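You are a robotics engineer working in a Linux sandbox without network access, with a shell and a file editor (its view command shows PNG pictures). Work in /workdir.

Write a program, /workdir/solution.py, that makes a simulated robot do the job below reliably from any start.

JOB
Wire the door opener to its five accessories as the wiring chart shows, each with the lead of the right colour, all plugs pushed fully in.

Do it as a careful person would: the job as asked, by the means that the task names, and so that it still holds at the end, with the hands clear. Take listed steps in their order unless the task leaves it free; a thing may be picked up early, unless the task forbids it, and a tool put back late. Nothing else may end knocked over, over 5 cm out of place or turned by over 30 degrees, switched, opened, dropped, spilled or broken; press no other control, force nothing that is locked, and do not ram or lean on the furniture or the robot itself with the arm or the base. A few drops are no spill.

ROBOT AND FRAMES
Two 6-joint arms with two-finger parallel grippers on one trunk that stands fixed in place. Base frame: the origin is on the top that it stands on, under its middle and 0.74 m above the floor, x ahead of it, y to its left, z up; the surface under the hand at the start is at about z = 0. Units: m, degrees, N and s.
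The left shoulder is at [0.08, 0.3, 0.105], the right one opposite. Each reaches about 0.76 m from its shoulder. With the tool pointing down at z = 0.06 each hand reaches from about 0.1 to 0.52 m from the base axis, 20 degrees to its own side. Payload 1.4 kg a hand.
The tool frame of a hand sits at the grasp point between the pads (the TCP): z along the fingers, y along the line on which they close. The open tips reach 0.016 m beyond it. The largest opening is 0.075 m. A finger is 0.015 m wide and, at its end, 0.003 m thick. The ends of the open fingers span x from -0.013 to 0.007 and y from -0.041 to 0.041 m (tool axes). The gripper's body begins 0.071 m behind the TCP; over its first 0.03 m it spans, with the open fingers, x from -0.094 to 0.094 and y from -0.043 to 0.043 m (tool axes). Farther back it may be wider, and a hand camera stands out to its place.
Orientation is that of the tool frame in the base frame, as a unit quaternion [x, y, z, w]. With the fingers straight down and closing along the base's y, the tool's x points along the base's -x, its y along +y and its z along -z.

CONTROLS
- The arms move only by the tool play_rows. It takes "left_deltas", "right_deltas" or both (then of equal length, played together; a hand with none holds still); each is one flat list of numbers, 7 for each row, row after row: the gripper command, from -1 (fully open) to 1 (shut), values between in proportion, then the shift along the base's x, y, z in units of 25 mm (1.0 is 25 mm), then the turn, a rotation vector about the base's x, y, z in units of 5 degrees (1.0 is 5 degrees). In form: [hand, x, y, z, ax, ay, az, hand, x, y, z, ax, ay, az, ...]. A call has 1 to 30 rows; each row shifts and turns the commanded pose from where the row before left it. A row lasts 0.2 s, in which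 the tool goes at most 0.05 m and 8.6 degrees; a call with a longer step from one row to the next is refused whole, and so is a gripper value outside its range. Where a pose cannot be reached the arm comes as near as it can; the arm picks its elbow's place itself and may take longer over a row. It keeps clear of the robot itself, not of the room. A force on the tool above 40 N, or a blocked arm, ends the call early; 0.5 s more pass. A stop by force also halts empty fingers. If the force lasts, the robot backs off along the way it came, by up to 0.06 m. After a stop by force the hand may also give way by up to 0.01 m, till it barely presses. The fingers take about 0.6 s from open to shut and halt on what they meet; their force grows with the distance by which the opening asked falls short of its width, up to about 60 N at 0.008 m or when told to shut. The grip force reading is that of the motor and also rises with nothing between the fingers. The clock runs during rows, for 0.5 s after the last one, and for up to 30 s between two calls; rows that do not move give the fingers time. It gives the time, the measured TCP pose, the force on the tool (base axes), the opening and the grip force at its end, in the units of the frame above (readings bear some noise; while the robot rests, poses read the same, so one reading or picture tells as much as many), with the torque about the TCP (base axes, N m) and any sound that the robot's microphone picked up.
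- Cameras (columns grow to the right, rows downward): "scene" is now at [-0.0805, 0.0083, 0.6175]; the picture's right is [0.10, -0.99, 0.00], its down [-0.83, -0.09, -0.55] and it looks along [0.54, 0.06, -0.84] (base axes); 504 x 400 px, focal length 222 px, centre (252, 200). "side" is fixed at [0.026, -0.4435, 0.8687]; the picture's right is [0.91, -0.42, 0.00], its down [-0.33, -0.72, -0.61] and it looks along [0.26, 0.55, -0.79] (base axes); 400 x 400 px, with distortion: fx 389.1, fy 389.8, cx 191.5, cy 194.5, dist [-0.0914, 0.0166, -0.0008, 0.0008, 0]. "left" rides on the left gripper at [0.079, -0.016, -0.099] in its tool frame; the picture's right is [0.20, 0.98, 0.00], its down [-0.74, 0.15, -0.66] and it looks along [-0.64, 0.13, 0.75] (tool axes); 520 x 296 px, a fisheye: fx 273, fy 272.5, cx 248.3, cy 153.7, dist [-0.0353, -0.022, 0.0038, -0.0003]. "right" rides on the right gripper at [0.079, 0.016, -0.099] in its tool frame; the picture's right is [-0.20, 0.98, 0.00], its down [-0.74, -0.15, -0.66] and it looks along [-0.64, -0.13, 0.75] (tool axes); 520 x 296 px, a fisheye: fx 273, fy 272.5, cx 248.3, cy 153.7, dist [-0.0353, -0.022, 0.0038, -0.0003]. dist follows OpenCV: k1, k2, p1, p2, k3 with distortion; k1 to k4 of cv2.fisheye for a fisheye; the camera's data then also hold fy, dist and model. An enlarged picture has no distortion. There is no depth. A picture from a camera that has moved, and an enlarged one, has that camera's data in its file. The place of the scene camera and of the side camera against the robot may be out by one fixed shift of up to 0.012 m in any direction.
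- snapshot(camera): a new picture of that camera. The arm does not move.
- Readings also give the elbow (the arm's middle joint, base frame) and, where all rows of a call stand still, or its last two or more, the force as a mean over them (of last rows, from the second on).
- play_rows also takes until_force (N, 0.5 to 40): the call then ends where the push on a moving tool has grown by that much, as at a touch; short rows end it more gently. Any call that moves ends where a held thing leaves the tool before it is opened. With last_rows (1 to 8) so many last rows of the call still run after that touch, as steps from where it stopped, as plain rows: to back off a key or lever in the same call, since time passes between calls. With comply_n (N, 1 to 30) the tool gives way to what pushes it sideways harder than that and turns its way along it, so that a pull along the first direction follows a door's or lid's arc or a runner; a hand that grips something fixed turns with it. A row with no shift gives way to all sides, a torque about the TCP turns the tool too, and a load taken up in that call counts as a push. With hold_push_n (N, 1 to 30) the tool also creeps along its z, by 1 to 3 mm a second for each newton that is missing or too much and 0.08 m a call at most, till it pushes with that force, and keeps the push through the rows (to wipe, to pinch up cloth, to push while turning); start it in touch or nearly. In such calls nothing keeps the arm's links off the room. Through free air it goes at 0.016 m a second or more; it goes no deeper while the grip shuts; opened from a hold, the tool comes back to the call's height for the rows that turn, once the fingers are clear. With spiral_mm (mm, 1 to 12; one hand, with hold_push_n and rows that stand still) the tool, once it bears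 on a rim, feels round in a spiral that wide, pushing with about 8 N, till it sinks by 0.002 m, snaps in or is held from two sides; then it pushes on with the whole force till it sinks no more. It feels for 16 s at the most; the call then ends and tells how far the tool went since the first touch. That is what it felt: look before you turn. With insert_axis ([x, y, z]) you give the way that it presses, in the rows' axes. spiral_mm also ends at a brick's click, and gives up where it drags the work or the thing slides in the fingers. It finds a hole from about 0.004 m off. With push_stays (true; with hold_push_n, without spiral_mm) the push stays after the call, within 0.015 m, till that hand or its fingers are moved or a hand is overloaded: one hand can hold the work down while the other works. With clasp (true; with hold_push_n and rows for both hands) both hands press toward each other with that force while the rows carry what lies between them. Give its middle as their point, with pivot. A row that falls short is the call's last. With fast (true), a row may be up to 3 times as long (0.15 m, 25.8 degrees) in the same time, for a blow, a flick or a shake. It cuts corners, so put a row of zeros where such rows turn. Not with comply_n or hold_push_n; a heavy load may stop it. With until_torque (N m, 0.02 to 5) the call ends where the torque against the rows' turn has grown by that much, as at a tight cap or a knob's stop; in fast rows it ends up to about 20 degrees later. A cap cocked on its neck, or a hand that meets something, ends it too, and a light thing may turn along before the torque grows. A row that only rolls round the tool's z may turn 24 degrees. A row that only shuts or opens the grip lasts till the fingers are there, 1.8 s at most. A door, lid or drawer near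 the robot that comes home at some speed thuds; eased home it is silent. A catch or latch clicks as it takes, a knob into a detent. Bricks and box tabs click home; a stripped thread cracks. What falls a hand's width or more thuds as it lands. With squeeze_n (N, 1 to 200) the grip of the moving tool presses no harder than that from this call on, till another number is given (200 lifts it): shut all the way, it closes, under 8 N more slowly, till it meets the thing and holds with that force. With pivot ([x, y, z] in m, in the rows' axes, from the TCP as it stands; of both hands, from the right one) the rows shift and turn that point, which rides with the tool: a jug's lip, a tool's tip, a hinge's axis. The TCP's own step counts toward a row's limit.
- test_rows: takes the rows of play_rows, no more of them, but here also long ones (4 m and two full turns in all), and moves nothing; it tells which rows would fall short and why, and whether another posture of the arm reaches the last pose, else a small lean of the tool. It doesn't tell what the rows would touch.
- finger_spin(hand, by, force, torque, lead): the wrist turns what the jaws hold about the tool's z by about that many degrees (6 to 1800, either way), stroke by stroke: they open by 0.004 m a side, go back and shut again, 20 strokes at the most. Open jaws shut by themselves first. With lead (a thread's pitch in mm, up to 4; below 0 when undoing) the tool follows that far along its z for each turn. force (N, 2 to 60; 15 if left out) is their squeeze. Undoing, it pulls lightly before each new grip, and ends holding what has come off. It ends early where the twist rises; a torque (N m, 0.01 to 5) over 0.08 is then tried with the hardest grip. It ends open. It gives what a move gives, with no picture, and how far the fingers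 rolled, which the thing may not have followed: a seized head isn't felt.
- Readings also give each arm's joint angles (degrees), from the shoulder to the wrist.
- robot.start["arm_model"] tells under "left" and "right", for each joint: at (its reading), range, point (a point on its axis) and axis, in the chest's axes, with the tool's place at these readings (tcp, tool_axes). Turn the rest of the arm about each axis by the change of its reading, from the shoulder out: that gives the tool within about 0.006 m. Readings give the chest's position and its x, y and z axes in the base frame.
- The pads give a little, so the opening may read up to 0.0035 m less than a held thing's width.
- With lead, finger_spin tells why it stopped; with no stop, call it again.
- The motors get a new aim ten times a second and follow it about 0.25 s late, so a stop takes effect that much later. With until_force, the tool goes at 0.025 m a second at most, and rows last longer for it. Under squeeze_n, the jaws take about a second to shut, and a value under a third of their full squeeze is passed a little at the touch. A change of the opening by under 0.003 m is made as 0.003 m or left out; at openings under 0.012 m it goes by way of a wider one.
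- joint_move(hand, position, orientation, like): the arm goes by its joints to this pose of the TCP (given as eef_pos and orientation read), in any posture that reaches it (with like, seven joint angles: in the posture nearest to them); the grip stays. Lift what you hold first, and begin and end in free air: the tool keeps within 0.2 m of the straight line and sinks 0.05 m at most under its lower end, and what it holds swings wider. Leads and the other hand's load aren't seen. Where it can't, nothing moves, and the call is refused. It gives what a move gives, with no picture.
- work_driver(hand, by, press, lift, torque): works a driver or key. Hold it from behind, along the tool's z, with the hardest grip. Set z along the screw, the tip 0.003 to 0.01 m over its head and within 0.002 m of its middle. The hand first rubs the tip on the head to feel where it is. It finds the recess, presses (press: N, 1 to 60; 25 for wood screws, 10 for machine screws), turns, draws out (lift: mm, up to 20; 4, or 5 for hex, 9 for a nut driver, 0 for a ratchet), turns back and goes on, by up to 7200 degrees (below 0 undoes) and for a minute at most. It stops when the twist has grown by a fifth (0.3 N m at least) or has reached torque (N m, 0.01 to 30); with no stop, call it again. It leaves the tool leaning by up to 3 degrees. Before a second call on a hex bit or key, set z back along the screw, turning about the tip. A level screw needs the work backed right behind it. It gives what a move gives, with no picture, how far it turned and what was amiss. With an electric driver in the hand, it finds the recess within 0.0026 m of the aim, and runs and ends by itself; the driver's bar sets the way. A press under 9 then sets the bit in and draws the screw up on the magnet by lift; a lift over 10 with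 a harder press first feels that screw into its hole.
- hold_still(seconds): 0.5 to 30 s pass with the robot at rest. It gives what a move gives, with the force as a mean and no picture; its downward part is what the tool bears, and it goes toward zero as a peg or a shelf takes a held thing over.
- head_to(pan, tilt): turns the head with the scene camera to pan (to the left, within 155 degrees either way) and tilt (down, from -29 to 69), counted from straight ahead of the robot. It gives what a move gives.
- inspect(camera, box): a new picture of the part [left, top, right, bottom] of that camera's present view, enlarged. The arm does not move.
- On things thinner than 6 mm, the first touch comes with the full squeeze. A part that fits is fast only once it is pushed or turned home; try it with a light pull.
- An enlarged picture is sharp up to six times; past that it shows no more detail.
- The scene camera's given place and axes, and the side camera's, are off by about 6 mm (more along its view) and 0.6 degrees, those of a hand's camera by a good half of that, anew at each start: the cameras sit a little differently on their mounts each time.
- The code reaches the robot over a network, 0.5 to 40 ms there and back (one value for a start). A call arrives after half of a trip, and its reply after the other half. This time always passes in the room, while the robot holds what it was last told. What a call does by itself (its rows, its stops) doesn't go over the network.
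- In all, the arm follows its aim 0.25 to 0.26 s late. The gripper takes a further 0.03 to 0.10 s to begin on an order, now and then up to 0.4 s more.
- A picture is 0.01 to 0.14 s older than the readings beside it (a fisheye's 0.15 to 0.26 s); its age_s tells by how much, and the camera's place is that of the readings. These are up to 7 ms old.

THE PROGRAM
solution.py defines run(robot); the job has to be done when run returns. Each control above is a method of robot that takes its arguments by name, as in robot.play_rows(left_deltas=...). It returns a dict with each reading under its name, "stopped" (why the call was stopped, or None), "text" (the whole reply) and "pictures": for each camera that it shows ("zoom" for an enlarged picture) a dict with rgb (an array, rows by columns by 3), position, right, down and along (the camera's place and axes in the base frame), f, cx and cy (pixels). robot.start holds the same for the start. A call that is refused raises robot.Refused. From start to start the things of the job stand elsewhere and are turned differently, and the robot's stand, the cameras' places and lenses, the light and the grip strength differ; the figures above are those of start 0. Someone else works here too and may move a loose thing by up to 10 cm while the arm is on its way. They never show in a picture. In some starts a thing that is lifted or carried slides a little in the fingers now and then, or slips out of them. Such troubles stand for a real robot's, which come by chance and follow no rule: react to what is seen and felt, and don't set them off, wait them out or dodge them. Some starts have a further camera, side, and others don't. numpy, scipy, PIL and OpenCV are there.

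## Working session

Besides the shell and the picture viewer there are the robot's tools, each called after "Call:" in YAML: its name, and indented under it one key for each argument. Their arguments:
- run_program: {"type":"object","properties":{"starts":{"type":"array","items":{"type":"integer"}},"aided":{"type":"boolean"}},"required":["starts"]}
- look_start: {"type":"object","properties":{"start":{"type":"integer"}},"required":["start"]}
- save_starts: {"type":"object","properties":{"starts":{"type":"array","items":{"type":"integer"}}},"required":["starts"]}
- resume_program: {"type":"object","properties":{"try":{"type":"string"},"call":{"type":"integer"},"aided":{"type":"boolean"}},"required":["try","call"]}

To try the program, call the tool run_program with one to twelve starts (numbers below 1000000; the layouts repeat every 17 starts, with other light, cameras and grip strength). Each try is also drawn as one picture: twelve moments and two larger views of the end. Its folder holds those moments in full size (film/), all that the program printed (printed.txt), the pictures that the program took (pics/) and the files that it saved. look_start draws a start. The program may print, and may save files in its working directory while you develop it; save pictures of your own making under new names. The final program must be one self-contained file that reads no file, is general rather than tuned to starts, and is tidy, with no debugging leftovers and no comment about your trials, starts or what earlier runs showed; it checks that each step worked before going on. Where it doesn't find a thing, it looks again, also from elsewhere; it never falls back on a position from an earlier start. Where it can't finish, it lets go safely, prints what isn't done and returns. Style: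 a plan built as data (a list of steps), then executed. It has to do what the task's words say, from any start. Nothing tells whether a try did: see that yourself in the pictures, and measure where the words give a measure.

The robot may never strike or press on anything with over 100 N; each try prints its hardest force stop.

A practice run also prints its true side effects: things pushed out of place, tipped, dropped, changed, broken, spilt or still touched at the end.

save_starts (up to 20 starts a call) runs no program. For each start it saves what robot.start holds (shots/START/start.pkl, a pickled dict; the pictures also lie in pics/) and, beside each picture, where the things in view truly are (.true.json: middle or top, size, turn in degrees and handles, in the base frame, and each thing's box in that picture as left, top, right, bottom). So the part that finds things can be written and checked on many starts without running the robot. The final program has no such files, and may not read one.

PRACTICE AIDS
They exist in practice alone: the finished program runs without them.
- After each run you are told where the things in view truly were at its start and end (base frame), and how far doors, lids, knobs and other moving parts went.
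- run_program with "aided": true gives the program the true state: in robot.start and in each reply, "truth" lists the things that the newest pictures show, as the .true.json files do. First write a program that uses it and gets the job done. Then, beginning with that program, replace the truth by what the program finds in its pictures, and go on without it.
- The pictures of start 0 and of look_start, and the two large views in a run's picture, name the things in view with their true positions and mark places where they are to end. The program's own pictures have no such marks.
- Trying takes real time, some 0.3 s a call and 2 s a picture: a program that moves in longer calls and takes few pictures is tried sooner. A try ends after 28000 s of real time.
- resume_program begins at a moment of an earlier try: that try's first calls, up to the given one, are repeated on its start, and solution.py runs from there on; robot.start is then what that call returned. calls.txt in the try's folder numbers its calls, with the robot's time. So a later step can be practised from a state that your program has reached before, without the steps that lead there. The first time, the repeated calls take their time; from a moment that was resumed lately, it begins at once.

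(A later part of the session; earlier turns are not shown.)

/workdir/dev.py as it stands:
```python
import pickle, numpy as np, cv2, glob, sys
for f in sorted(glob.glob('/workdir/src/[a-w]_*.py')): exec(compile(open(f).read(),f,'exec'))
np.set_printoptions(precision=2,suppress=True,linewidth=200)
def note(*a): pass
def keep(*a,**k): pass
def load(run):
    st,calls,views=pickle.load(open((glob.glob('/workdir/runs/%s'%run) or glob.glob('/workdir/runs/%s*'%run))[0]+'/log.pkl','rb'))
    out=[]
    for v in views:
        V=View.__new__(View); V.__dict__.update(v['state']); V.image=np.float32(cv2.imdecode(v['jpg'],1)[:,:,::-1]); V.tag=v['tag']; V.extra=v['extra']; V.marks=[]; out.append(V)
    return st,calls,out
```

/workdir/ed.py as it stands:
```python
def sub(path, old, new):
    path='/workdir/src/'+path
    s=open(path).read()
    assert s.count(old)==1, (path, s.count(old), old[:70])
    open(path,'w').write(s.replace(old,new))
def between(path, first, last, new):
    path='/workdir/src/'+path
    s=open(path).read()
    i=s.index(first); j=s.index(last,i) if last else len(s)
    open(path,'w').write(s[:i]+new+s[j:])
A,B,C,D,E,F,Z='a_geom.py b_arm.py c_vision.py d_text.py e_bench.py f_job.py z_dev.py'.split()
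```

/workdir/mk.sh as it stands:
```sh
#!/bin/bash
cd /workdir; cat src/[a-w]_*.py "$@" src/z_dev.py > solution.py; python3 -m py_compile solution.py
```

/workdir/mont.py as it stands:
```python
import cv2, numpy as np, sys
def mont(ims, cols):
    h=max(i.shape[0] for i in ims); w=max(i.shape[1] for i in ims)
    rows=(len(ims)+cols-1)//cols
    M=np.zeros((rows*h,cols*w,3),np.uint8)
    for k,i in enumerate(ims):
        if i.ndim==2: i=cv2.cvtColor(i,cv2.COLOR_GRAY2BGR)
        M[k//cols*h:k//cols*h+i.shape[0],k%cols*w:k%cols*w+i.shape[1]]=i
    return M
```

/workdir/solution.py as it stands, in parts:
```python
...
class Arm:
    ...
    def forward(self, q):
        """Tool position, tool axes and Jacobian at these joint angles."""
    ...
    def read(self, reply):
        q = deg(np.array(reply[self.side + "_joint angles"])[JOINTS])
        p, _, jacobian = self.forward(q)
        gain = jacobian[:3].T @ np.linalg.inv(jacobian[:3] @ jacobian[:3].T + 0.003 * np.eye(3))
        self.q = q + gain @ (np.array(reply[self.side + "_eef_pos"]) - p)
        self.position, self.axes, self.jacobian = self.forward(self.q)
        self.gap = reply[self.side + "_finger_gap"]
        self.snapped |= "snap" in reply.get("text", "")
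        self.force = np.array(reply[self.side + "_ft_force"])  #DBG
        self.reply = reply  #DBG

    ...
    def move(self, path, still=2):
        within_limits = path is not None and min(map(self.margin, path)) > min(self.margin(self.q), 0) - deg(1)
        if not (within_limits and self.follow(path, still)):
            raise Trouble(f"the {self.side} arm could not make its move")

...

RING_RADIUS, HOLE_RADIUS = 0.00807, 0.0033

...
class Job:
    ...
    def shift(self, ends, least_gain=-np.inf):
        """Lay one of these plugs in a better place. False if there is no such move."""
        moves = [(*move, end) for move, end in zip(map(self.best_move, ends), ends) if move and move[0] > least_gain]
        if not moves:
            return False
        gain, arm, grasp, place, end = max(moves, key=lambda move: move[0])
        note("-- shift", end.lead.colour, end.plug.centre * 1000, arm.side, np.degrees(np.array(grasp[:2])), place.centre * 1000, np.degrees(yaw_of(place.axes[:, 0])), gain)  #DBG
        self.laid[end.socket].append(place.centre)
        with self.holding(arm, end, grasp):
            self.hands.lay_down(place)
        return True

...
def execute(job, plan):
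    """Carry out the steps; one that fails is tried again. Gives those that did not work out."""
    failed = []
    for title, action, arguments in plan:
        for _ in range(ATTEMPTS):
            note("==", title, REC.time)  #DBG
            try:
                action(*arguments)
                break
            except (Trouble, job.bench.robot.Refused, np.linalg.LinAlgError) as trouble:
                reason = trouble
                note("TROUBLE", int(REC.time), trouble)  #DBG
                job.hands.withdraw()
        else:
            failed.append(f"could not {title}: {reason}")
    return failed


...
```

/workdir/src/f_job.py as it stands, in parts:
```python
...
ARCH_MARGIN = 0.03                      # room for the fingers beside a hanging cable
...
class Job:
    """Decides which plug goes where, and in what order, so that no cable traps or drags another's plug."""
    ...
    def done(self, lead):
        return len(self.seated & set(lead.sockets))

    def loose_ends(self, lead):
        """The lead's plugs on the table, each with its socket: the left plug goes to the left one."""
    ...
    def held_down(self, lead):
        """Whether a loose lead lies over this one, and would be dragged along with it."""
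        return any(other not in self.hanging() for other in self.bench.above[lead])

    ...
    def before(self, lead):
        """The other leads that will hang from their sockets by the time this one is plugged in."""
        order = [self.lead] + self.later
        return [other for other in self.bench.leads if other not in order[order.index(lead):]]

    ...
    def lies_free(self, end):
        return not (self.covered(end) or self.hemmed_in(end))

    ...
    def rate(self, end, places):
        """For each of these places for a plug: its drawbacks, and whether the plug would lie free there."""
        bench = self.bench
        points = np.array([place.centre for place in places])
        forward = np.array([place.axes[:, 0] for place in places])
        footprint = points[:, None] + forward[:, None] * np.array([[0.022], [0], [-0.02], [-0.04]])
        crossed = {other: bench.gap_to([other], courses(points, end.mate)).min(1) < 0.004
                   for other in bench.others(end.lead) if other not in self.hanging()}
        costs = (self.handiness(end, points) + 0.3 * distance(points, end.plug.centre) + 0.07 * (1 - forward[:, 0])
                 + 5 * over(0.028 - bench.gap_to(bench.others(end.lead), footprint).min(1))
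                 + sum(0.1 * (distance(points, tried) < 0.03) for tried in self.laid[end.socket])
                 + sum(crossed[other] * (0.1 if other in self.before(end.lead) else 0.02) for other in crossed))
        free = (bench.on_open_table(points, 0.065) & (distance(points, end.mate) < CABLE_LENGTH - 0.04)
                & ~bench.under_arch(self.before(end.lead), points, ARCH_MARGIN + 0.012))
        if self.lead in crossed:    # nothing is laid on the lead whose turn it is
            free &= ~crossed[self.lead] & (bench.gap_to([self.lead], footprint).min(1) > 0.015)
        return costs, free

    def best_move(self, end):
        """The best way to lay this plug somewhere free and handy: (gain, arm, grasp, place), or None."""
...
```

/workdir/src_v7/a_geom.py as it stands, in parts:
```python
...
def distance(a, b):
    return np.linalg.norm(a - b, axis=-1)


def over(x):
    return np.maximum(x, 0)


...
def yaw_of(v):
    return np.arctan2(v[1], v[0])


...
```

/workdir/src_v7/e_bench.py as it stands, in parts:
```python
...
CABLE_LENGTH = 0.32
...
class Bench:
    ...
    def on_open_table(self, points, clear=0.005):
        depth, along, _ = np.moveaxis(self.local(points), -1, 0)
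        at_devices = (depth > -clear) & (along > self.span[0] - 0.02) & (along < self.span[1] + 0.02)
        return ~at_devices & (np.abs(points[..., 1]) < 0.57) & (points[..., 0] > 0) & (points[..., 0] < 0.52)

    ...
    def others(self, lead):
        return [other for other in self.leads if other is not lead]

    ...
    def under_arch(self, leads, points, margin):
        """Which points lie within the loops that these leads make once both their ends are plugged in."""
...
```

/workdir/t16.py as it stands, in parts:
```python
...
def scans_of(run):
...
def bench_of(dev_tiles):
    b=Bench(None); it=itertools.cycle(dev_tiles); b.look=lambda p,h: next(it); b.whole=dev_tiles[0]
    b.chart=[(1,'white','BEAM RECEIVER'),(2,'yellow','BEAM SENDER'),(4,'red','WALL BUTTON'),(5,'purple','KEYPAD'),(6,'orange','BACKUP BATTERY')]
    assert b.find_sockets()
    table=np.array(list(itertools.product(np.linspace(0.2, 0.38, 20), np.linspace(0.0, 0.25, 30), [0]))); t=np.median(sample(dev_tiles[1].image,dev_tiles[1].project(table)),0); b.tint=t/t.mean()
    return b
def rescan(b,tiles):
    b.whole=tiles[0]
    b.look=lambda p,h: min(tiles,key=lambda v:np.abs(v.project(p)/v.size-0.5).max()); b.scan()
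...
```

```bash
cd /workdir && cat src/e_bench.py; cat t17.py
```

```text
# ---------------------------------------------------------------- the bench, by the head camera

SOCKET_HEIGHT = 0.045
SEAT = HALF_LENGTH + 0.001              # how far a seated plug's centre stands out of its socket
CABLE_LENGTH = 0.32
LYING = 0.004                           # the height of a cable on the table
HEAD_POSES = [(0, 50), (20, 56), (-20, 56), (0, 42)]
DEVICE_TILES = [np.array([0.34, y, 0.0]) for y in (0.42, 0.14, -0.14, -0.42)]
TABLE_TILES = [tile - [0.045, 0, 0] for tile in DEVICE_TILES] + [np.array([0.1, y, 0.0]) for y in (0.14, -0.14)]
CORNER_TILES = [np.array([0.1, y, 0.0]) for y in (0.42, -0.42)]
MAP_CORNER, MAP_PIXEL = np.array([0.0, -0.6, 0.0]), 0.002
MAP_GRID = MAP_CORNER + np.dstack(np.meshgrid(np.arange(260), np.arange(600), [0])) * MAP_PIXEL

Lead = collections.namedtuple("Lead", "colour sockets")     # the left socket comes first
Plug = collections.namedtuple("Plug", "centre axes")


def on_map(image, points):
    return sample(image, (points - MAP_CORNER)[..., :2] / MAP_PIXEL)


def bulge(span):
    """How far a cable bows out between plugs that are this far apart."""
    return np.sqrt(over(2 * (CABLE_LENGTH / np.pi) ** 2 - (span / 2) ** 2))


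def courses(points, other):
    """Roughly how a cable would lie from a plug at each of these points towards its other plug."""
    angles = np.linspace(0, 0.85 * np.pi, 60)[:, None]
    chords = points[:, None] + (other - points)[:, None] * (1 - np.cos(angles)) / 2
    return chords - heading(0) * (HALF_LENGTH + BOOT + bulge(distance(points, other))[:, None, None] * np.sin(angles))


def pieces_of(mask):
    """The connected pieces of a mask, numbered from 1, without mere specks."""
    _, pieces, sizes, _ = cv2.connectedComponentsWithStats(np.uint8(mask))
    return np.float32(pieces * (sizes[pieces, cv2.CC_STAT_AREA] >= 10))


def distinct(found, apart):
    """The best of (score, point, ...) findings that lie together."""
    found = sorted(found, key=lambda f: -f[0])
    return [f for i, f in enumerate(found) if all(distance(f[1], g[1]) > apart for g in found[:i])]


class Bench:
    """The chart, the row of devices with their sockets, and the leads on the table before them."""

    def __init__(self, robot):
        self.robot = robot
        self.head_poses = itertools.cycle(HEAD_POSES)
        self.head_pose = self.surveyed_from = None  # where the head is, and where it was for finding the sockets
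        self.whole = self.tint = self.origin = self.axes = self.span = None
        self.chart, self.leads, self.sockets = [], [], {}
        self.loose = {}                             # colour: its plugs on the table, from left to right
        self.gaps = {}                              # colour: a map of the distance to that lead
        self.pieces = {}                            # colour: a map of the pieces in which that lead shows
        self.above = {}                             # lead: the leads that it passes under
        self.standing, self.empty = set(), set()    # sockets that show their plug, or their bare ring

    def turn_head(self, pose):
        pan, tilt = self.head_pose = pose
        self.robot.head_to(pan=pan, tilt=tilt)
        self.whole = View(self.robot.snapshot(camera="scene")["pictures"]["scene"])
        table = np.array(list(itertools.product(np.linspace(0.15, 0.38, 20), np.linspace(-0.25, 0.25, 30), [0])))
        tint = np.median(sample(self.whole.image, self.whole.project(table)), 0)
        self.tint = tint / tint.mean()

    def look(self, point, half):
        whole = self.whole
        depth = (point - whole.position) @ whole.axes[:, 2]
        reach = whole.size / 2 * np.clip(2 * half * whole.focal[0] / depth / whole.size[0], 1 / 6, 1)
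        uv = np.clip(whole.project(point), reach, whole.size - reach)
        box = [int(round(x)) for x in np.r_[uv - reach, uv + reach]]
        view = View(self.robot.inspect(camera="scene", box=box)["pictures"]["zoom"])
        keep(view, "scene")  #DBG
        return view

    def search(self, attempt, what):
        """Try to find something from each of the head's poses."""
        for _ in HEAD_POSES:
            if self.whole is not None and attempt():
                return
            self.turn_head(next(self.head_poses))
        if not attempt():
            raise Trouble(f"could not find {what}")

    def read_chart(self):
        numbers = chart_numbers(self.whole)
        if numbers is None:
            numbers = chart_numbers(self.look(CHART_FOOT + CHART_AXES[:, 2] * 0.18, 0.45))
        if numbers is not None:
            view = self.look(numbers.mean(0) - CHART_AXES[:, 1] * 0.16, 0.27)
            closer = chart_numbers(view)
            self.chart = read_chart(view, numbers if closer is None else closer, self.tint) or []
        return bool(self.chart)

    def find_sockets(self):
        """Find the opener's ports, numbered from the left, and name the other sockets by their labels."""
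        rings = []
        for tile in DEVICE_TILES:
            view = self.look(tile, 0.21)
            origin = np.array([0.43, tile[1], SOCKET_HEIGHT])
            for score, point in find_rings(view, origin, np.eye(3), (-0.22, 0.22), (-0.09, 0.09)):
                uv = view.project(point)
                off_centre = abs(uv[0] / view.size[0] - 0.5)
                if score > 0.85 and off_centre < 0.42:
                    rings.append((score - 0.1 * off_centre, view.hit(uv, UP * SOCKET_HEIGHT), view))
        rings = distinct(rings, 0.008)
        points = np.array([ring[1] for ring in rings])
        run = evenly_spaced(points, PORTS, (0.036, 0.044))
        if run is None:
            return False
        ports = sorted(points[run], key=lambda p: -p[1])
        self.origin = np.mean(ports, 0) * [1, 1, 0]
        self.axes = rot(UP * (yaw_of(ports[0] - ports[-1]) - np.pi / 2))
        others = [ring for i, ring in enumerate(rings) if i not in run and abs(self.local(ring[1])[0]) < 0.012]
        if len(others) < len(ACCESSORIES):
            return False
        scores = np.array([label_scores(view, point, self.axes) for _, point, view in others])
        chosen, names = linear_sum_assignment(scores, maximize=True)
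        if scores[chosen, names].min() < 0.7:
            return False
        self.sockets = {f"port {n + 1}": point for n, point in enumerate(ports)}
        self.sockets.update({ACCESSORIES[n]: others[i][1] for i, n in zip(chosen, names)})
        along = [self.local(point)[1] for point in self.sockets.values()]
        self.span = (min(along) - 0.047, max(along) + 0.037)
        self.surveyed_from = self.head_pose
        self.leads = [Lead(colour, tuple(sorted([f"port {port}", accessory], key=lambda n: -self.sockets[n][1])))
                      for port, colour, accessory in self.chart]
        return True

    def local(self, points):
        """Depth behind the devices' faces, place along their row, and height."""
        return (points - self.origin) @ self.axes

    def seat(self, name):
        return self.sockets[name] - self.axes[:, 0] * SEAT

    def sag(self, points):
        """How high a cable that is plugged in at both ends hangs over these points."""
        return SOCKET_HEIGHT * ramp(self.local(points)[..., 0], -0.17, -0.05)

    def on_open_table(self, points, clear=0.005):
        depth, along, _ = np.moveaxis(self.local(points), -1, 0)
        at_devices = (depth > -clear) & (along > self.span[0] - 0.02) & (along < self.span[1] + 0.02)
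        return ~at_devices & (np.abs(points[..., 1]) < 0.57) & (points[..., 0] > 0) & (points[..., 0] < 0.52)

    def scan(self):
        """Map the leads, and find which plugs lie loose and which stand in their sockets."""
        views = []
        for tiles in (TABLE_TILES, CORNER_TILES):
            views += [(self.look(tile, 0.21), tile) for tile in tiles]
            self.empty = {name for name in self.sockets if any(self.shows_ring(view, name) for view, _ in views)}
            for lead in self.leads:
                self.find_lead(lead, views)
            if all(self.accounted(lead) for lead in self.leads):
                break
        self.above = {lead: [other for other in self.others(lead) if self.lies_under(lead, other)]
                      for lead in self.leads}
        note("scan", *[f"{o.colour[0]}/{l.colour[0]}" for l in self.leads for o in self.above[l]], sorted(self.standing), *[x for c, P in self.loose.items() for x in ["|", c] + [y for p in P for y in (p.centre[:2] * 1000, int(np.degrees(yaw_of(p.axes[:, 0]))))]])  #DBG

    def others(self, lead):
        return [other for other in self.leads if other is not lead]

    def tethered(self, colour):
        """The leads of other colours that hang from a socket."""
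        return [lead for lead in self.leads if lead.colour != colour and self.standing & set(lead.sockets)]

    def accounted(self, lead):
        return len(self.loose[lead.colour]) + len(self.standing & set(lead.sockets)) == 2

    def shows_ring(self, view, name):
        socket = self.sockets[name]
        return view.inside(view.project(socket), 20) and any(
            score > 0.85 and distance(point, socket) < 0.01
            for score, point in find_rings(view, socket, self.axes, (-0.02, 0.02), (-0.02, 0.02)))

    def shows_plug(self, view, likeness, name):
        top = [[[x, y + aside, HALF_WIDTH] for x in (-0.006, 0, 0.006) for y in (-0.003, 0.003)]
               for aside in (-0.004, 0, 0.004)]
        uv = view.project(self.seat(name) + np.array(top) @ self.axes.T)
        return name not in self.empty and view.inside(uv, 12).all() and sample(likeness, uv).mean(1).max() > 0.4

    def stand_off(self, colour, name):
        """How far before its socket a plug's body ends: where its colour stops, along the middle of its top."""
        socket, depths = self.sockets[name], np.arange(-0.016, 0.004, 0.0002)
        view = self.look(socket, 0.0)
        top = np.array([[[x, y, HALF_WIDTH] for x in depths] for y in np.linspace(-0.003, 0.003, 5)])
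        profile = sample(view.image, view.project(socket + top @ self.axes.T)).mean(0) / self.tint
        if colour == "white":       # shade dims it by degrees, its end all at once
            own, share = profile[:-7], 0.22
        else:
            profile = profile - profile.mean(1, keepdims=True)
            own, share = profile[:20].mean(0), 0.45
        differs = distance(profile[7:], own) > share * np.linalg.norm(own, axis=-1)
        return -min(depths[7:][differs], default=0.0)

    def protrusions(self, names):
        """By how much the plug in each of these sockets stands farther out than is usual among them."""
        if self.head_pose != self.surveyed_from:
            self.turn_head(self.surveyed_from)
        colours = {name: lead.colour for lead in self.leads for name in lead.sockets}
        gaps = {name: self.stand_off(colours[name], name) for name in colours if name in names}
        note("stand-off", *[x for n in gaps for x in (n, gaps[n] * 1000)])  #DBG
        return {name: gap - np.median(list(gaps.values())) for name, gap in gaps.items()}

    def find_lead(self, lead, views):
        views = [(view, view.pixels_per_m(tile)) for view, tile in views]
        maps = [colour_map(view, lead.colour, self.tint, scale) for view, scale in views]
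        standing = {name for name in lead.sockets
                    if any(self.shows_plug(view, likeness, name) for (view, _), likeness in zip(views, maps))}
        self.standing = self.standing - set(lead.sockets) | standing
        to_seat = np.min([np.ones(MAP_GRID.shape[:2])] + [distance(MAP_GRID, self.seat(n)) for n in standing], 0)
        heights = self.sag(MAP_GRID) if len(standing) == 2 else SOCKET_HEIGHT * ramp(to_seat, 0.18, 0.07)
        heights = np.maximum([heights, 0 * heights], LYING)[..., None]     # as it hangs, and as if it all lay flat
        eye = self.whole.position
        behind = eye + (MAP_GRID - eye * [1, 1, 0]) * eye[2] / (eye[2] - heights)
        masks, found = np.zeros(heights.shape[:-1], bool), []

        def lies_loose(point):
            raised = point + (eye - point) * SOCKET_HEIGHT / eye[2]
            return self.on_open_table(point) and all(distance(raised, self.seat(name)) > 0.02 for name in standing)

        for (view, scale), likeness in zip(views, maps):
            for mask, uv in zip(masks, view.project(MAP_GRID + heights * UP)):
                mask |= (sample(likeness, uv) > 0.4) & view.inside(uv)
            if len(standing) < 2:
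                found += find_plugs(view, likeness, scale, lies_loose)
        plugs = [Plug(centre, axes) for _, centre, axes in distinct(found, 0.02)[:2 - len(standing)]]
        leftward = np.cross(UP, sum((plug.axes[:, 0] for plug in plugs), 0.4 * heading(0)))
        self.loose[lead.colour] = sorted(plugs, key=lambda plug: -plug.centre @ leftward)
        cable, self.pieces[lead.colour] = map(pieces_of, masks & self.on_open_table(behind))
        bare = (cable == 0) & (to_seat > SOCKET_HEIGHT + 0.002)
        self.gaps[lead.colour] = cv2.distanceTransform(np.uint8(bare), cv2.DIST_L2, 5) * MAP_PIXEL

    def gap_to(self, leads, points):
        """How far points are, seen from above, from the nearest of these leads."""
        return np.min([np.ones(points.shape[:-1])] + [on_map(self.gaps[lead.colour], points) for lead in leads], 0)

    def lies_under(self, lower, upper):
        """Whether one lead passes under another: then it shows in pieces that join up only by way of that one."""
        pieces, step = self.pieces[lower.colour], np.ones((3, 3))
        cover = cv2.dilate(self.pieces[upper.colour], step) > 0
        highest, lowest = pieces, np.where(pieces > 0, pieces, np.inf)
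        for _ in range(14):
            highest = np.where(cover, cv2.dilate(highest, step), highest)
            lowest = np.where(cover, cv2.erode(lowest, step), lowest)
        return bool(np.any(highest > lowest))

    def extent(self, lead):
        """The places of a lead's left and right sockets along the row."""
        return [self.local(self.sockets[name])[1] for name in lead.sockets]

    def apart(self, lead, other):
        """Whether two leads will hang side by side without crossing."""
        lefts, rights = zip(self.extent(lead), self.extent(other))
        return max(rights) > min(lefts)

    def under_arch(self, leads, points, margin):
        """Which points lie within the loops that these leads make once both their ends are plugged in."""
        depth, along, _ = np.moveaxis(self.local(points), -1, 0)
        inside = np.zeros(depth.shape, bool)
        for lead in leads:
            left, right = self.extent(lead)
            half = (left - right) / 2
            out = over(-depth - SEAT - HALF_LENGTH - BOOT) / (bulge(left - right) + margin)
            inside |= (np.abs(along - right - half) / (half + margin)) ** 2.5 + out ** 2.5 < 1
        return inside

    def trace(self, colour, plug):
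        """Poses along the cable behind a loose plug, as far as it can be followed, hidden stretches aside."""
        yaw, point = yaw_of(plug.axes[:, 0]), plug.centre - plug.axes[:, 0] * HALF_LENGTH
        turns, poses = deg(np.arange(-30, 31, 5)), []
        for _ in range(20):
            ways = np.array([heading(yaw + turn) for turn in turns])
            probes = point - ways[:, None] * np.array([[8], [12], [16], [20], [26], [34], [42], [50]]) / 1000
            gaps = np.minimum(on_map(self.gaps[colour], probes), 0.006).mean(1) + 0.0005 * np.abs(turns)
            if gaps.min() > 0.0056:
                break
            yaw, point = yaw + turns[gaps.argmin()], point - ways[gaps.argmin()] * 0.01
            if on_map(self.gaps[colour], point) < 0.003:
                poses.append(Plug(point, rot(UP * yaw)))
        return poses
# draws on recorded scans: t17.py RUN:scan:colour:end ...
from t16 import *
import dev,time
class R:
    def test_rows(self,**k): return {"text":""}
class REC: time=0
dev.REC=REC
ims=[];px=0.0015
X,Y=np.meshgrid(np.arange(0.45,0.08,-px),np.arange(0.4,-0.4,-px),indexing='ij'); P=np.dstack([X,Y,np.full_like(X,0.004)])
to=lambda p:(int((0.4-p[1])/px),int((0.45-p[0])/px))
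for arg in sys.argv[1:]:
    run,idx,col=arg.split(':')
    d,scans=scans_of(run); b=bench_of(d); tiles=scans[int(idx)]; rescan(b,tiles)
    r=R(); r.start=load(run)[0]; job=Job(r); job.bench=job.hands.bench=b; job.seated=set(b.standing)
    job.lead=[l for l in b.leads if l.colour[0]==col][0]; job.later=[l for l in b.others(job.lead) if job.done(l)<2]
    out=np.zeros(X.shape+(3,),np.uint8);best=np.full(X.shape,9.0)
    for view in tiles:
        uv=view.project(P);dd=np.abs(uv/view.size-0.5).max(-1);ok=(dd<0.5)&(dd<best)
        out[ok]=sample(view.image,uv)[ok][:,::-1];best[ok]=dd[ok]
    txt=''
    for end in job.loose_ends(job.lead):
        txt+=' c%d h%d'%(job.covered(end),job.hemmed_in(end))
        if job.lies_free(end) and len(job.loose_ends(job.lead))>1: continue
        def dbc(arm,spot,grasp,way,h):
            cv2.arrowedLine(out,to(spot.centre),to(spot.centre+way),(255,255,0),1,cv2.LINE_AA,0,0.1)
            c=trailed(end.plug.centre,np.linspace(spot.centre,spot.centre+way,8)[None])[0,-1]; p=Plug(c,rot(UP*yaw_of(c-spot.centre-way))); cv2.arrowedLine(out,to(p.centre-p.axes[:,0]*.014),to(p.centre+p.axes[:,0]*.02),(0,255,0),2,cv2.LINE_AA,0,0.3)
        job.hands.draw_by_cable=dbc; t0=time.time(); ok=job.draw(end); txt+=' %s %.1fs'%(ok,time.time()-t0)
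    print(arg,txt); cv2.putText(out,arg[4:]+txt,(3,out.shape[0]-5),0,0.5,(0,255,255),1,cv2.LINE_AA); ims.append(out)
cv2.imwrite('v/a.png',mont(ims,3))
```

```bash
cd /workdir && cat > p5.py <<'EOF'
from ed import *
sub(F, '''        free = (bench.on_open_table(points, 0.065)''', '''        if end.mate_socket not in bench.standing:   # keep off its other plug, and leave room if that has to follow
            follows = bench.under_arch(self.before(end.lead), end.mate, ARCH_MARGIN)
            costs += (10 * over(0.045 - distance(points, end.mate))
                      + 0.1 * follows * bench.under_arch(self.before(end.lead), points, ARCH_MARGIN + 0.065))
        free = (bench.on_open_table(points, 0.065)''')
EOF
python3 p5.py && ./mk.sh && cat > t18.py <<'EOF'
# make_room's first shift on recorded scans: t18.py RUN:scan:colour ...
from t16 import *
import dev,time,contextlib
class R:
    def test_rows(self,**k): return {"text":""}
class REC: time=0
dev.REC=REC
for arg in sys.argv[1:]:
    run,idx,col=arg.split(':')
    d,scans=scans_of(run); b=bench_of(d); tiles=scans[int(idx)]; rescan(b,tiles)
    r=R(); r.start=load(run)[0]; job=Job(r); job.bench=job.hands.bench=b; job.seated=set(b.standing)
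    job.lead=[l for l in b.leads if l.colour[0]==col][0]; job.later=[l for l in b.others(job.lead) if job.done(l)<2]
    for rnd in range(4):
        buried = [end for lead in job.later if not job.held_down(lead) for end in job.loose_ends(lead) if b.under_arch([job.lead], end.plug.centre, ARCH_MARGIN) and job.lies_free(end)]
        moves=[(m,e) for m,e in ((job.best_move(e),e) for e in buried) if m]
        if not moves: break
        m,e=max(moves,key=lambda x:x[0][0])
        print(arg,e.lead.colour,e.socket,e.plug.centre*1000,'->',m[3].centre*1000,np.degrees(yaw_of(m[3].axes[:,0])),'gain %.2f'%m[0],'mate',e.mate*1000)
        b.loose[e.lead.colour]=sorted([m[3] if p is e.plug else p for p in b.loose[e.lead.colour]],key=lambda p:-p.centre[1])
EOF
grep -m3 "^order\|-- shift" runs/031_start34/notes.txt; python3 t18.py 031_start34:0:y
```

```text
order yellow red orange purple white
-- shift white [330.3 326.1   7.5] left [30.0  0.0] [300.0 362.5   7.5] 0.00 -0.04
-- shift white [333.5 224.0   7.5] left [30.0  0.0] [287.5 350.0   7.5] -25.00 -0.33
031_start34:0:y white BEAM RECEIVER [331.29 326.08   7.5 ] -> [300.  362.5   7.5] 0.0 gain -0.04 mate [332.46 223.84   7.5 ]
031_start34:0:y white port 1 [332.46 223.84   7.5 ] -> [275.  337.5   7.5] -25.000000000000004 gain -0.27 mate [300.  362.5   7.5]
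```

```bash
cd /workdir && sed -i 's/+ 0.1 \* follows \* bench.under_arch(self.before(end.lead), points, ARCH_MARGIN + 0.065))/+ 0.25 * follows * bench.under_arch(self.before(end.lead), points, ARCH_MARGIN + 0.06))/' src/f_job.py && python3 t18.py 031_start34:0:y; for r in 031_start35 031_start36 031_start41 031_start43 031_start44 031_start46 031_start50 030_start56 030_start62 030_start79 030_start82 030_start83; do c=$(grep -m1 "^order" runs/$r/notes.txt | cut -c7); echo "-- $r: $(awk '/-- connect/{exit} /-- shift/{print}' runs/$r/notes.txt | cut -c10-)"; python3 t18.py $r:0:$c; done
```

```text
031_start34:0:y white port 1 [332.46 223.84   7.5 ] -> [362.5  50.    7.5] 0.0 gain -0.11 mate [331.29 326.08   7.5 ]
-- 031_start35: purple [310.4 -58.3   7.5] right [30.0  0.0] [262.5  12.5   7.5] 0.00 -0.13
031_start35:0:r purple KEYPAD [310.42 -58.27   7.5 ] -> [262.5  12.5   7.5] 0.0 gain -0.13 mate [354.21  63.62   7.5 ]
-- 031_start36: 
-- 031_start41: purple [341.9 -49.5   7.5] right [30.0  0.0] [225.0 -75.0   7.5] 0.00 0.01
031_start41:0:r purple KEYPAD [341.86 -49.46   7.5 ] -> [225.  -75.    7.5] 0.0 gain 0.01 mate [365.44  49.42   7.5 ]
-- 031_start43: 
-- 031_start44: 
-- 031_start46: purple [346.7 -62.6   7.5] right [30.0  0.0] [ 212.5 -100.0    7.5] 0.00 0.02
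031_start46:0:r purple KEYPAD [346.58 -62.62   7.5 ] -> [ 212.5 -100.     7.5] 0.0 gain 0.02 mate [325.36  36.33   7.5 ]
-- 031_start50: white [368.0 270.0   7.5] left [30.0  0.0] [350.0 325.0   7.5] 0.00 -0.04
white [328.4 177.6   7.5] left [30.0  0.0] [312.5 312.5   7.5] -25.00 -0.32
031_start50:0:y white port 1 [328.4  177.57   7.5 ] -> [350.   12.5   7.5] 0.0 gain -0.02 mate [368.01 270.02   7.5 ]
-- 030_start56: 
-- 030_start62: purple [319.0 -64.8   7.5] right [30.0  0.0] [ 237.5 -200.0    7.5] -25.00 0.02
030_start62:0:r purple KEYPAD [318.92 -64.77   7.5 ] -> [ 187.5 -187.5    7.5] -25.000000000000004 gain -0.07 mate [330.63  35.23   7.5 ]
-- 030_start79: purple [300.7 -36.2   7.5] right [30.0  0.0] [ 225.0 -175.0    7.5] -25.00 0.02
030_start79:0:r purple KEYPAD [301.12 -35.82   7.5 ] -> [ 225.  -175.     7.5] -25.000000000000004 gain 0.02 mate [312.71  64.95   7.5 ]
-- 030_start82: white [331.9 283.8   7.5] left [30.0  0.0] [250.0 137.5   7.5] 0.00 0.13
030_start82:0:y white port 1 [331.86 283.81   7.5 ] -> [250.  137.5   7.5] 0.0 gain 0.13 mate [288.27 375.25   7.5 ]
-- 030_start83: white [304.0 366.4   7.5] left [30.0  0.0] [362.5 250.0   7.5] 0.00 0.16
```

```bash
cd /workdir && cat > p5.py <<'EOF'
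from ed import *
between(F, "        if end.mate_socket not in bench.standing:   # keep off", "        if self.lead in crossed:", '''        apart = distance(points, end.mate)
        free = (bench.on_open_table(points, 0.065) & (apart > 0.042) & (apart < CABLE_LENGTH - 0.04)
                & ~bench.under_arch(self.before(end.lead), points, ARCH_MARGIN + 0.012))
''')
EOF
python3 p5.py && ./mk.sh; python3 t18.py 031_start34:0:y 031_start50:0:y 030_start62:0:r
```

```text
031_start34:0:y white BEAM RECEIVER [331.29 326.08   7.5 ] -> [300.  362.5   7.5] 0.0 gain -0.04 mate [332.46 223.84   7.5 ]
031_start34:0:y white port 1 [332.46 223.84   7.5 ] -> [250.  362.5   7.5] -25.000000000000004 gain -0.38 mate [300.  362.5   7.5]
031_start50:0:y white port 1 [328.4  177.57   7.5 ] -> [350.   12.5   7.5] 0.0 gain -0.02 mate [368.01 270.02   7.5 ]
030_start62:0:r purple KEYPAD [318.92 -64.77   7.5 ] -> [ 237.5 -200.     7.5] -25.000000000000004 gain 0.02 mate [330.63  35.23   7.5 ]
```

```bash
cd /workdir && cat src/d_text.py; cat > head.txt <<'EOF'
"""Wire the door opener to its five accessories as the wiring chart shows.

The head camera reads the chart and the labels, finds the sockets and maps the leads. The leads are then taken in
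turn, from the top of the heap down: plugs that a hanging cable would trap are moved aside first, each plug is gripped
and steered into its socket by the hand camera, and it is pushed until it is heard to snap home. At the end the head
checks that no plug stands proud. The plan is a list of steps (Job.preparation, Job.wiring) that `execute` carries out.
"""
EOF
cat > final.sh <<'EOF'
#!/bin/bash
cd /workdir; (cat head.txt; cat src/[a-w]_*.py | grep -v '#DBG') > solution.py; python3 -m py_compile solution.py
EOF
chmod +x final.sh; ./final.sh; wc solution.py; grep -n "note(\|keep(\|truth\|REC\|DBG\|marks" solution.py; awk 'length>120{print FILENAME": "FNR}' solution.py; python3 -m pyflakes solution.py 2>&1 | head
```

```text
# ---------------------------------------------------------------- lettering

ACCESSORIES = ["BEAM SENDER", "BEAM RECEIVER", "WALL BUTTON", "KEYPAD", "BACKUP BATTERY"]
LETTER_WIDTHS = {"I": 28, "L": 61, "T": 61, "E": 67, "P": 67, "S": 67, "V": 67, "Y": 67, "O": 78, "M": 83, "W": 94}


@functools.lru_cache(None)
def lettering(word):
    """A word in bold capitals, 72 pixels high, with a margin."""
    cells = []
    for letter in word:
        glyph = np.zeros((140, 140), np.uint8)
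        cv2.putText(glyph, letter, (15, 110), cv2.FONT_HERSHEY_SIMPLEX, 3.0, 255, 13)
        x, y, w, h = cv2.boundingRect(glyph)
        glyph = cv2.resize(glyph[y:y + h, x:x + w], (LETTER_WIDTHS.get(letter, 72) - 10, 72))
        cells.append(np.pad(glyph, ((0, 0), (5, 5))))
    return np.float32(np.pad(np.hstack(cells), 16))


def name_scores(ink, heights):
    """How well each accessory's name shows in a picture of ink, with capitals of about these pixel heights."""
    ink = cv2.GaussianBlur(np.float32(ink), (0, 0), 0.7)

    def score(word):
        best = 0.0
        for height in np.geomspace(*heights, 10):
            for stretch in np.geomspace(0.75, 1.2, 8):
                pattern = cv2.resize(lettering(word), None, fx=stretch * height / 72, fy=height / 72,
                                     interpolation=cv2.INTER_AREA)
                if pattern.shape[0] <= ink.shape[0] and pattern.shape[1] <= ink.shape[1]:
                    pattern = cv2.GaussianBlur(pattern, (0, 0), 1.2)
                    best = max(best, cv2.matchTemplate(ink, pattern, cv2.TM_CCOEFF_NORMED).max())
        return best

    scores = {word: score(word) for word in set(" ".join(ACCESSORIES).split())}
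    return np.array([np.average([scores[w] for w in name.split()], weights=[len(w) ** 2 for w in name.split()])
                     for name in ACCESSORIES])


def label_scores(view, socket, axes):
    """Name scores of the label under a socket."""
    grey = flatten(view, socket, axes, (-0.04, 0.04), (-0.046, -0.008), 0.0005)[0].mean(2)
    light_face = np.median(grey[:16, 50:-50]) > np.mean(grey[16:-12, 50:-50])
    return name_scores(-grey if light_face else grey, (11, 22))


def evenly_spaced(points, count, pitches):
    """The best run of `count` points in a line with equal gaps, as indices, or None."""
    best, least = None, 0.15
    for a, b in itertools.combinations(range(len(points)), 2):
        pitch = np.linalg.norm(points[b] - points[a]) / (count - 1)
        if pitches[0] < pitch < pitches[1]:
            off = np.linalg.norm(np.linspace(points[a], points[b], count)[:, None] - points, axis=2)
            if off.min(1).max() / pitch < least:
                best, least = list(off.argmin(1)), off.min(1).max() / pitch
    return best


# ---------------------------------------------------------------- the chart

CHART_AXES = rot([0, deg(27), 0])       # a card that leans back, behind the devices
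CHART_FOOT = np.array([0.57, 0.0, 0.0])
PORTS = 6


def chart_numbers(view):
    """Where the chart's port numbers are, from the top down, or None."""
    pixel = 0.002
    flat, points = flatten(view, CHART_FOOT, CHART_AXES, (-0.55, 0.55), (-0.1, 0.45), pixel)
    grey = flat.mean(2)
    paper = cv2.morphologyEx(grey, cv2.MORPH_CLOSE, np.ones((31, 31)))
    dark = cv2.morphologyEx(np.uint8(grey < 0.66 * paper), cv2.MORPH_CLOSE, np.ones((1, 13)))
    _, _, boxes, middles = cv2.connectedComponentsWithStats(cv2.morphologyEx(dark, cv2.MORPH_OPEN, np.ones((11, 11))))
    found = np.array([points[round(v), round(u)] for (u, v), box in zip(middles, boxes) if max(box[2:4]) < 30])
    run = evenly_spaced(found, PORTS, (0.032, 0.058))
    if run is None or abs(unit(found[run[-1]] - found[run[0]]) @ CHART_AXES[:, 2]) < 0.9:
        return None
    return np.linspace(*sorted(found[[run[0], run[-1]]], key=lambda p: -p[2]), PORTS)


def read_chart(view, numbers, tint):
    """The chart's rows as (port number, lead colour, accessory), or None if they can't be read."""
    pitch = np.linalg.norm(numbers[1] - numbers[0])

    def row(number, skew, across, up):
        axes = CHART_AXES @ rot([skew, 0, 0])
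        return flatten(view, number, axes, pitch * np.array(across), pitch * np.array(up), pitch / 48)[0]

    def sharpness(skew):
        return sum(np.diff(row(n, skew, (-8, -1), (-0.5, 0.5)).mean((1, 2))).var() for n in numbers)

    skew = max(deg(np.arange(-20, 20, 0.5)), key=sharpness)
    colours = ["white"] + list(HUES)
    names, bars = [], []
    for number in numbers:
        names.append(name_scores(-row(number, skew, (-9.8, -4.5), (-0.55, 0.55)).mean(2), (12, 26)))
        bar = hsv(row(number, skew, (-4.2, -1), (-0.4, 0.3)), tint)
        bars.append([0.08] + [hue_likeness(bar, colour).mean() for colour in HUES])
    rows, accessories = linear_sum_assignment(names, maximize=True)
    _, leads = linear_sum_assignment(np.array(bars)[rows], maximize=True)
    view.debug = np.array(names), np.array(bars), skew  #DBG
    if np.array(names)[rows, accessories].min() < 0.65 or np.array(bars)[rows, leads].min() < 0.06:
        return None
    return [(r + 1, colours[c], ACCESSORIES[a]) for r, c, a in zip(rows, leads, accessories)]
  2002  12664 104686 solution.py
698:ACCESSORIES = ["BEAM SENDER", "BEAM RECEIVER", "WALL BUTTON", "KEYPAD", "BACKUP BATTERY"]
python3.13: No module named pyflakes
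```

```bash
cd /workdir && cat > lint.py <<'EOF'
import ast,re,collections,builtins
src=open('solution.py').read(); tree=ast.parse(src)
loads=collections.Counter(n.id for n in ast.walk(tree) if isinstance(n,ast.Name) and isinstance(n.ctx,ast.Load))
attrs=collections.Counter(n.attr for n in ast.walk(tree) if isinstance(n,ast.Attribute) and isinstance(n.ctx,ast.Load))
top=set()
for n in tree.body:
    names=[]
    if isinstance(n,(ast.FunctionDef,ast.ClassDef)): names=[n.name]
    elif isinstance(n,ast.Assign): names=[x.id for t in n.targets for x in ast.walk(t) if isinstance(x,ast.Name)]
    elif isinstance(n,(ast.Import,ast.ImportFrom)): names=[a.asname or a.name for a in n.names]
    for x in names:
        if x in top: print('dup',x)
        top.add(x)
        if not loads[x]: print('unused top',x)
    if isinstance(n,ast.ClassDef):
        seen=set()
        for m in n.body:
            if isinstance(m,ast.FunctionDef):
                if m.name in seen: print('dup',m.name)
                seen.add(m.name)
                if not attrs[m.name] and not m.name.startswith('__'): print('unused method',n.name,m.name)
for n in ast.walk(tree):
    if isinstance(n,ast.Attribute) and isinstance(n.ctx,ast.Store) and not attrs[n.attr]: print('unused attr',n.attr,n.lineno)
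def funcs(body):
    for n in body:
        if isinstance(n,ast.FunctionDef): yield n
        elif isinstance(n,ast.ClassDef): yield from funcs(n.body)
for f in funcs(tree.body):
    st={x.id for x in ast.walk(f) if isinstance(x,ast.Name) and isinstance(x.ctx,ast.Store)}|{a.arg for x in ast.walk(f) if isinstance(x,ast.arguments) for a in x.args+([x.vararg] if x.vararg else [])}|{x.name for x in ast.walk(f) if isinstance(x,(ast.FunctionDef,ast.ExceptHandler)) and x is not f and x.name}
    ld={x.id for x in ast.walk(f) if isinstance(x,ast.Name) and isinstance(x.ctx,ast.Load)}
    for x in st-ld-{'_','self'}: print('unused local',f.name,x)
    for x in ld-st-top-set(dir(builtins)): print('undefined',f.name,x)
EOF
python3 lint.py; grep -n "#" solution.py | grep -iv "# -----" | cut -c1-150 | head -90
```

```text
unused top HOLE_RADIUS
unused attr jacobian 245
unused local find_lead mask
unused local shift gain
134:STIFFNESS = np.array([80.0, 80.0, 80.0, 10.0, 10.0, 10.0])    # N m / rad
135:FRICTION_LAG = deg([0.35, 0.9, 0.85, 0.62, 0.38, 0.43])        # how far a joint trails its aim
136:WRIST_TORQUE = 4.8                                             # N m that the wrist can bear
138:OPEN, SHUT = -1.0, 1.0                                         # the gripper's commands
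139:FINGERTIP = np.array([0.0058, 0.0, 0.016])                     # the fingers' ends, in the tool frame
142:FOLDED = deg([-62, 156])                                       # shoulder and elbow, before the arm meets itself
169:        self.peek = np.array([-0.026, -0.005 * self.outward, -0.004])   # a pin here leaves its socket in view
411:PALEST = {"red": 0.13, "orange": 0.24, "yellow": 0.3, "purple": 0.1}     # saturation in a highlight
412:SHEEN = 0.00017                                                # of a plug's rim, lost in the table's reflection
413:HALF_LENGTH, HALF_WIDTH, ROUNDING = 0.0143, 0.0075, 0.0011     # the plug's body
414:PIN, BOOT = 0.010, 0.0115                                      # lengths before and behind it
756:CHART_AXES = rot([0, deg(27), 0])       # a card that leans back, behind the devices
804:SEAT = HALF_LENGTH + 0.001              # how far a seated plug's centre stands out of its socket
806:LYING = 0.004                           # the height of a cable on the table
814:Lead = collections.namedtuple("Lead", "colour sockets")     # the left socket comes first
852:        self.head_pose = self.surveyed_from = None  # where the head is, and where it was for finding the sockets
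855:        self.loose = {}                             # colour: its plugs on the table, from left to right
856:        self.gaps = {}                              # colour: a map of the distance to that lead
857:        self.pieces = {}                            # colour: a map of the pieces in which that lead shows
858:        self.above = {}                             # lead: the leads that it passes under
859:        self.standing, self.empty = set(), set()    # sockets that show their plug, or their bare ring
989:        if colour == "white":       # shade dims it by degrees, its end all at once
1013:        heights = np.maximum([heights, 0 * heights], LYING)[..., None]     # as it hangs, and as if it all lay flat
1086:LEAN = deg(30)                          # keeps the hand's body off the devices
1087:PINCH_DEPTH = 0.0035                    # of the fingertips, below a plug's axis: clear of cables on the table
1089:HOVER, POISED = 0.055, 0.008            # heights above a grasp from which the hand camera looks
1091:# along: the fingertips' place on the plug; run_up: from how far behind they come
1094:PRESSING = Grasp(deg(42), 0.0, -0.0125, 0.016)      # from farther behind: stronger, and clear of a lens hood
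1198:        own = 180 if self.colour == "white" else hue_distance(planes[0], self.colour)    # a sheen shifts its hue
1216:LOW_CARRY, HIGH_CARRY = 0.035, 0.075    # over the bare table, and over cables that hang from sockets
1217:REACH = 0.52                            # farther out an arm sags and sticks
1218:GENTLE = (6, 14)                        # N, to get a pin into its hole
1219:ROCKING = [(0, 0), (3.5, 0), (-3.5, 0), (0, 3.5), (0, -3.5)]            # degrees, nose down and leftward
1221:HOME = (26, 0, 0)                       # after the snap, down to the stop
1223:NUDGES = [(0, 0), (0, 0), (0, -1.5), (0, 1.5), (1.5, 0), (-1.5, 0)]     # mm, leftward and up
1232:        self.sighted = {arm: {} for arm in self.arms}   # socket: its pose as that arm reckons it
1233:        self.awkward = []                               # (arm, grasp, where) of each grip that did not come off
1330:        if arm.parked:      # a stop of either arm shifts the aims of both
1336:            if self.route(arm, [PARKED]) is None:   # folded up tight: first unfold a little
1425:        arm.fingers(NARROW if grasp.run_up else OPENING, 0)     # keeps other cables out on the way down
1437:            if abs(error[0]) > 0.008 or error[2] < -0.006:      # not there yet: line up first, and stay off the table
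1502:        for _ in range(4):      # down, until the table holds the fingertips up
1552:        axes = axes @ rot([0, 0.6 * tilt, 0])       # the plug lay level, which tells the tilt better than a ring
1593:        socket = deeper(found, 0.7 * (socket - found) @ inward)     # a half hidden ring tells its distance badly
1612:            if (touch - tip()) @ inward < 0.003:    # it will not come back, so it is in the hole after all
1614:            # The pin met the face beside the hole, and that tells how far away the face really is.
1636:SLACK = 0.22                            # how far apart a lead's ends may be before the loose one is dragged
1637:ARCH_MARGIN = 0.03                      # room for the fingers beside a hanging cable
1638:SPRING = deg(40)                        # how far its cable may turn a plug outward once it is let go
1644:End = collections.namedtuple("End", "lead plug socket side mate mate_socket")   # side: 1 for the left end, else -1
1662:        self.seated = set()         # sockets in which a plug has snapped home
1663:        self.loosened = set()       # sockets whose plug has been seen to stand proud after that
1664:        self.lead = None            # the lead whose turn it is
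1665:        self.later = []             # the leads that come after it, in their order
1666:        self.up_to_date = False     # whether the head has looked since the hands last worked
1667:        self.laid = collections.defaultdict(list)   # socket: where its plug has been laid down so far
1668:        self.fumbled = collections.Counter()        # socket: how often its plug could not be handled
1669:        self.pressed = collections.Counter()        # socket: how often its plug has been pressed in vain
1749:        if end.mate_socket in bench.standing:   # its own cable then arches over the others, and needs less room
1787:        if self.lead in crossed:    # nothing is laid on the lead whose turn it is
1795:            return None     # lifted out of a loop, it would wind its cable round it
1839:        if end.mate_socket in bench.standing:   # neither pinch the stretch that hangs from that socket nor pull it taut
1943:        if heard or name in self.loosened:      # a plug that was at its stop after all makes no sound
```

```bash
cd /workdir && cat > p5.py <<'EOF'
from ed import *
sub(C, "RING_RADIUS, HOLE_RADIUS = 0.00807, 0.0033", "RING_RADIUS = 0.00807")
sub(B, "self.position, self.axes, self.jacobian = self.forward(self.q)", "self.position, self.axes, _ = self.forward(self.q)")
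sub(F, "gain, arm, grasp, place, end = max(moves, key=lambda move: move[0])", "_, arm, grasp, place, end = max(moves, key=lambda move: move[0])")
sub(F, "np.degrees(yaw_of(place.axes[:, 0])), gain)  #DBG", "np.degrees(yaw_of(place.axes[:, 0])), _)  #DBG")
sub(F, "            except (Trouble, job.bench.robot.Refused, np.linalg.LinAlgError) as trouble:\n", "            except (Trouble, job.bench.robot.Refused, ValueError, cv2.error) as trouble:    # or a fit that broke down\n")
EOF
python3 p5.py && ./final.sh && python3 lint.py; awk 'length>120{print FILENAME": "FNR}' solution.py; head -20 solution.py; tail -32 solution.py; md5sum solution.py
```

```text
unused local find_lead mask
"""Wire the door opener to its five accessories as the wiring chart shows.

The head camera reads the chart and the labels, finds the sockets and maps the leads. The leads are then taken in
turn, from the top of the heap down: plugs that a hanging cable would trap are moved aside first, each plug is gripped
and steered into its socket by the hand camera, and it is pushed until it is heard to snap home. At the end the head
checks that no plug stands proud. The plan is a list of steps (Job.preparation, Job.wiring) that `execute` carries out.
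"""
import collections
import contextlib
import functools
import itertools

import cv2
import numpy as np
from scipy.optimize import linear_sum_assignment
from scipy.spatial.transform import Rotation

UP = np.array([0.0, 0.0, 1.0])
deg = np.radians

    def left_to_do(self):
        return [f"the {lead.colour} lead is not plugged fully into {name}"
                for lead in self.bench.leads for name in lead.sockets if name not in self.seated]


def execute(job, plan):
    """Carry out the steps; one that fails is tried again. Gives those that did not work out."""
    failed = []
    for title, action, arguments in plan:
        for _ in range(ATTEMPTS):
            try:
                action(*arguments)
                break
            except (Trouble, job.bench.robot.Refused, ValueError, cv2.error) as trouble:    # or a fit that broke down
                reason = trouble
                job.hands.withdraw()
        else:
            failed.append(f"could not {title}: {reason}")
    return failed


def run(robot):
    job = Job(robot)
    failed = execute(job, job.preparation())
    if not failed:
        for _ in range(ROUNDS):
            failed = execute(job, job.wiring())
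            if not job.left_to_do():
                return
    job.hands.withdraw()
    for line in failed + job.left_to_do():
        print("Not done:", line)
13bdbb77fbdbebd612749388446a8958  solution.py
```

```bash
cd /workdir && ./mk.sh && tail -5 solution.py
```

```text
        import traceback
        note(traceback.format_exc()); print(traceback.format_exc()[-600:])
    finally:
        open('notes.txt', 'w').write('\n'.join(NOTES) + '\n')
        pickle.dump((robot.start, rec.calls, VIEWS), open('log.pkl', 'wb'))
```

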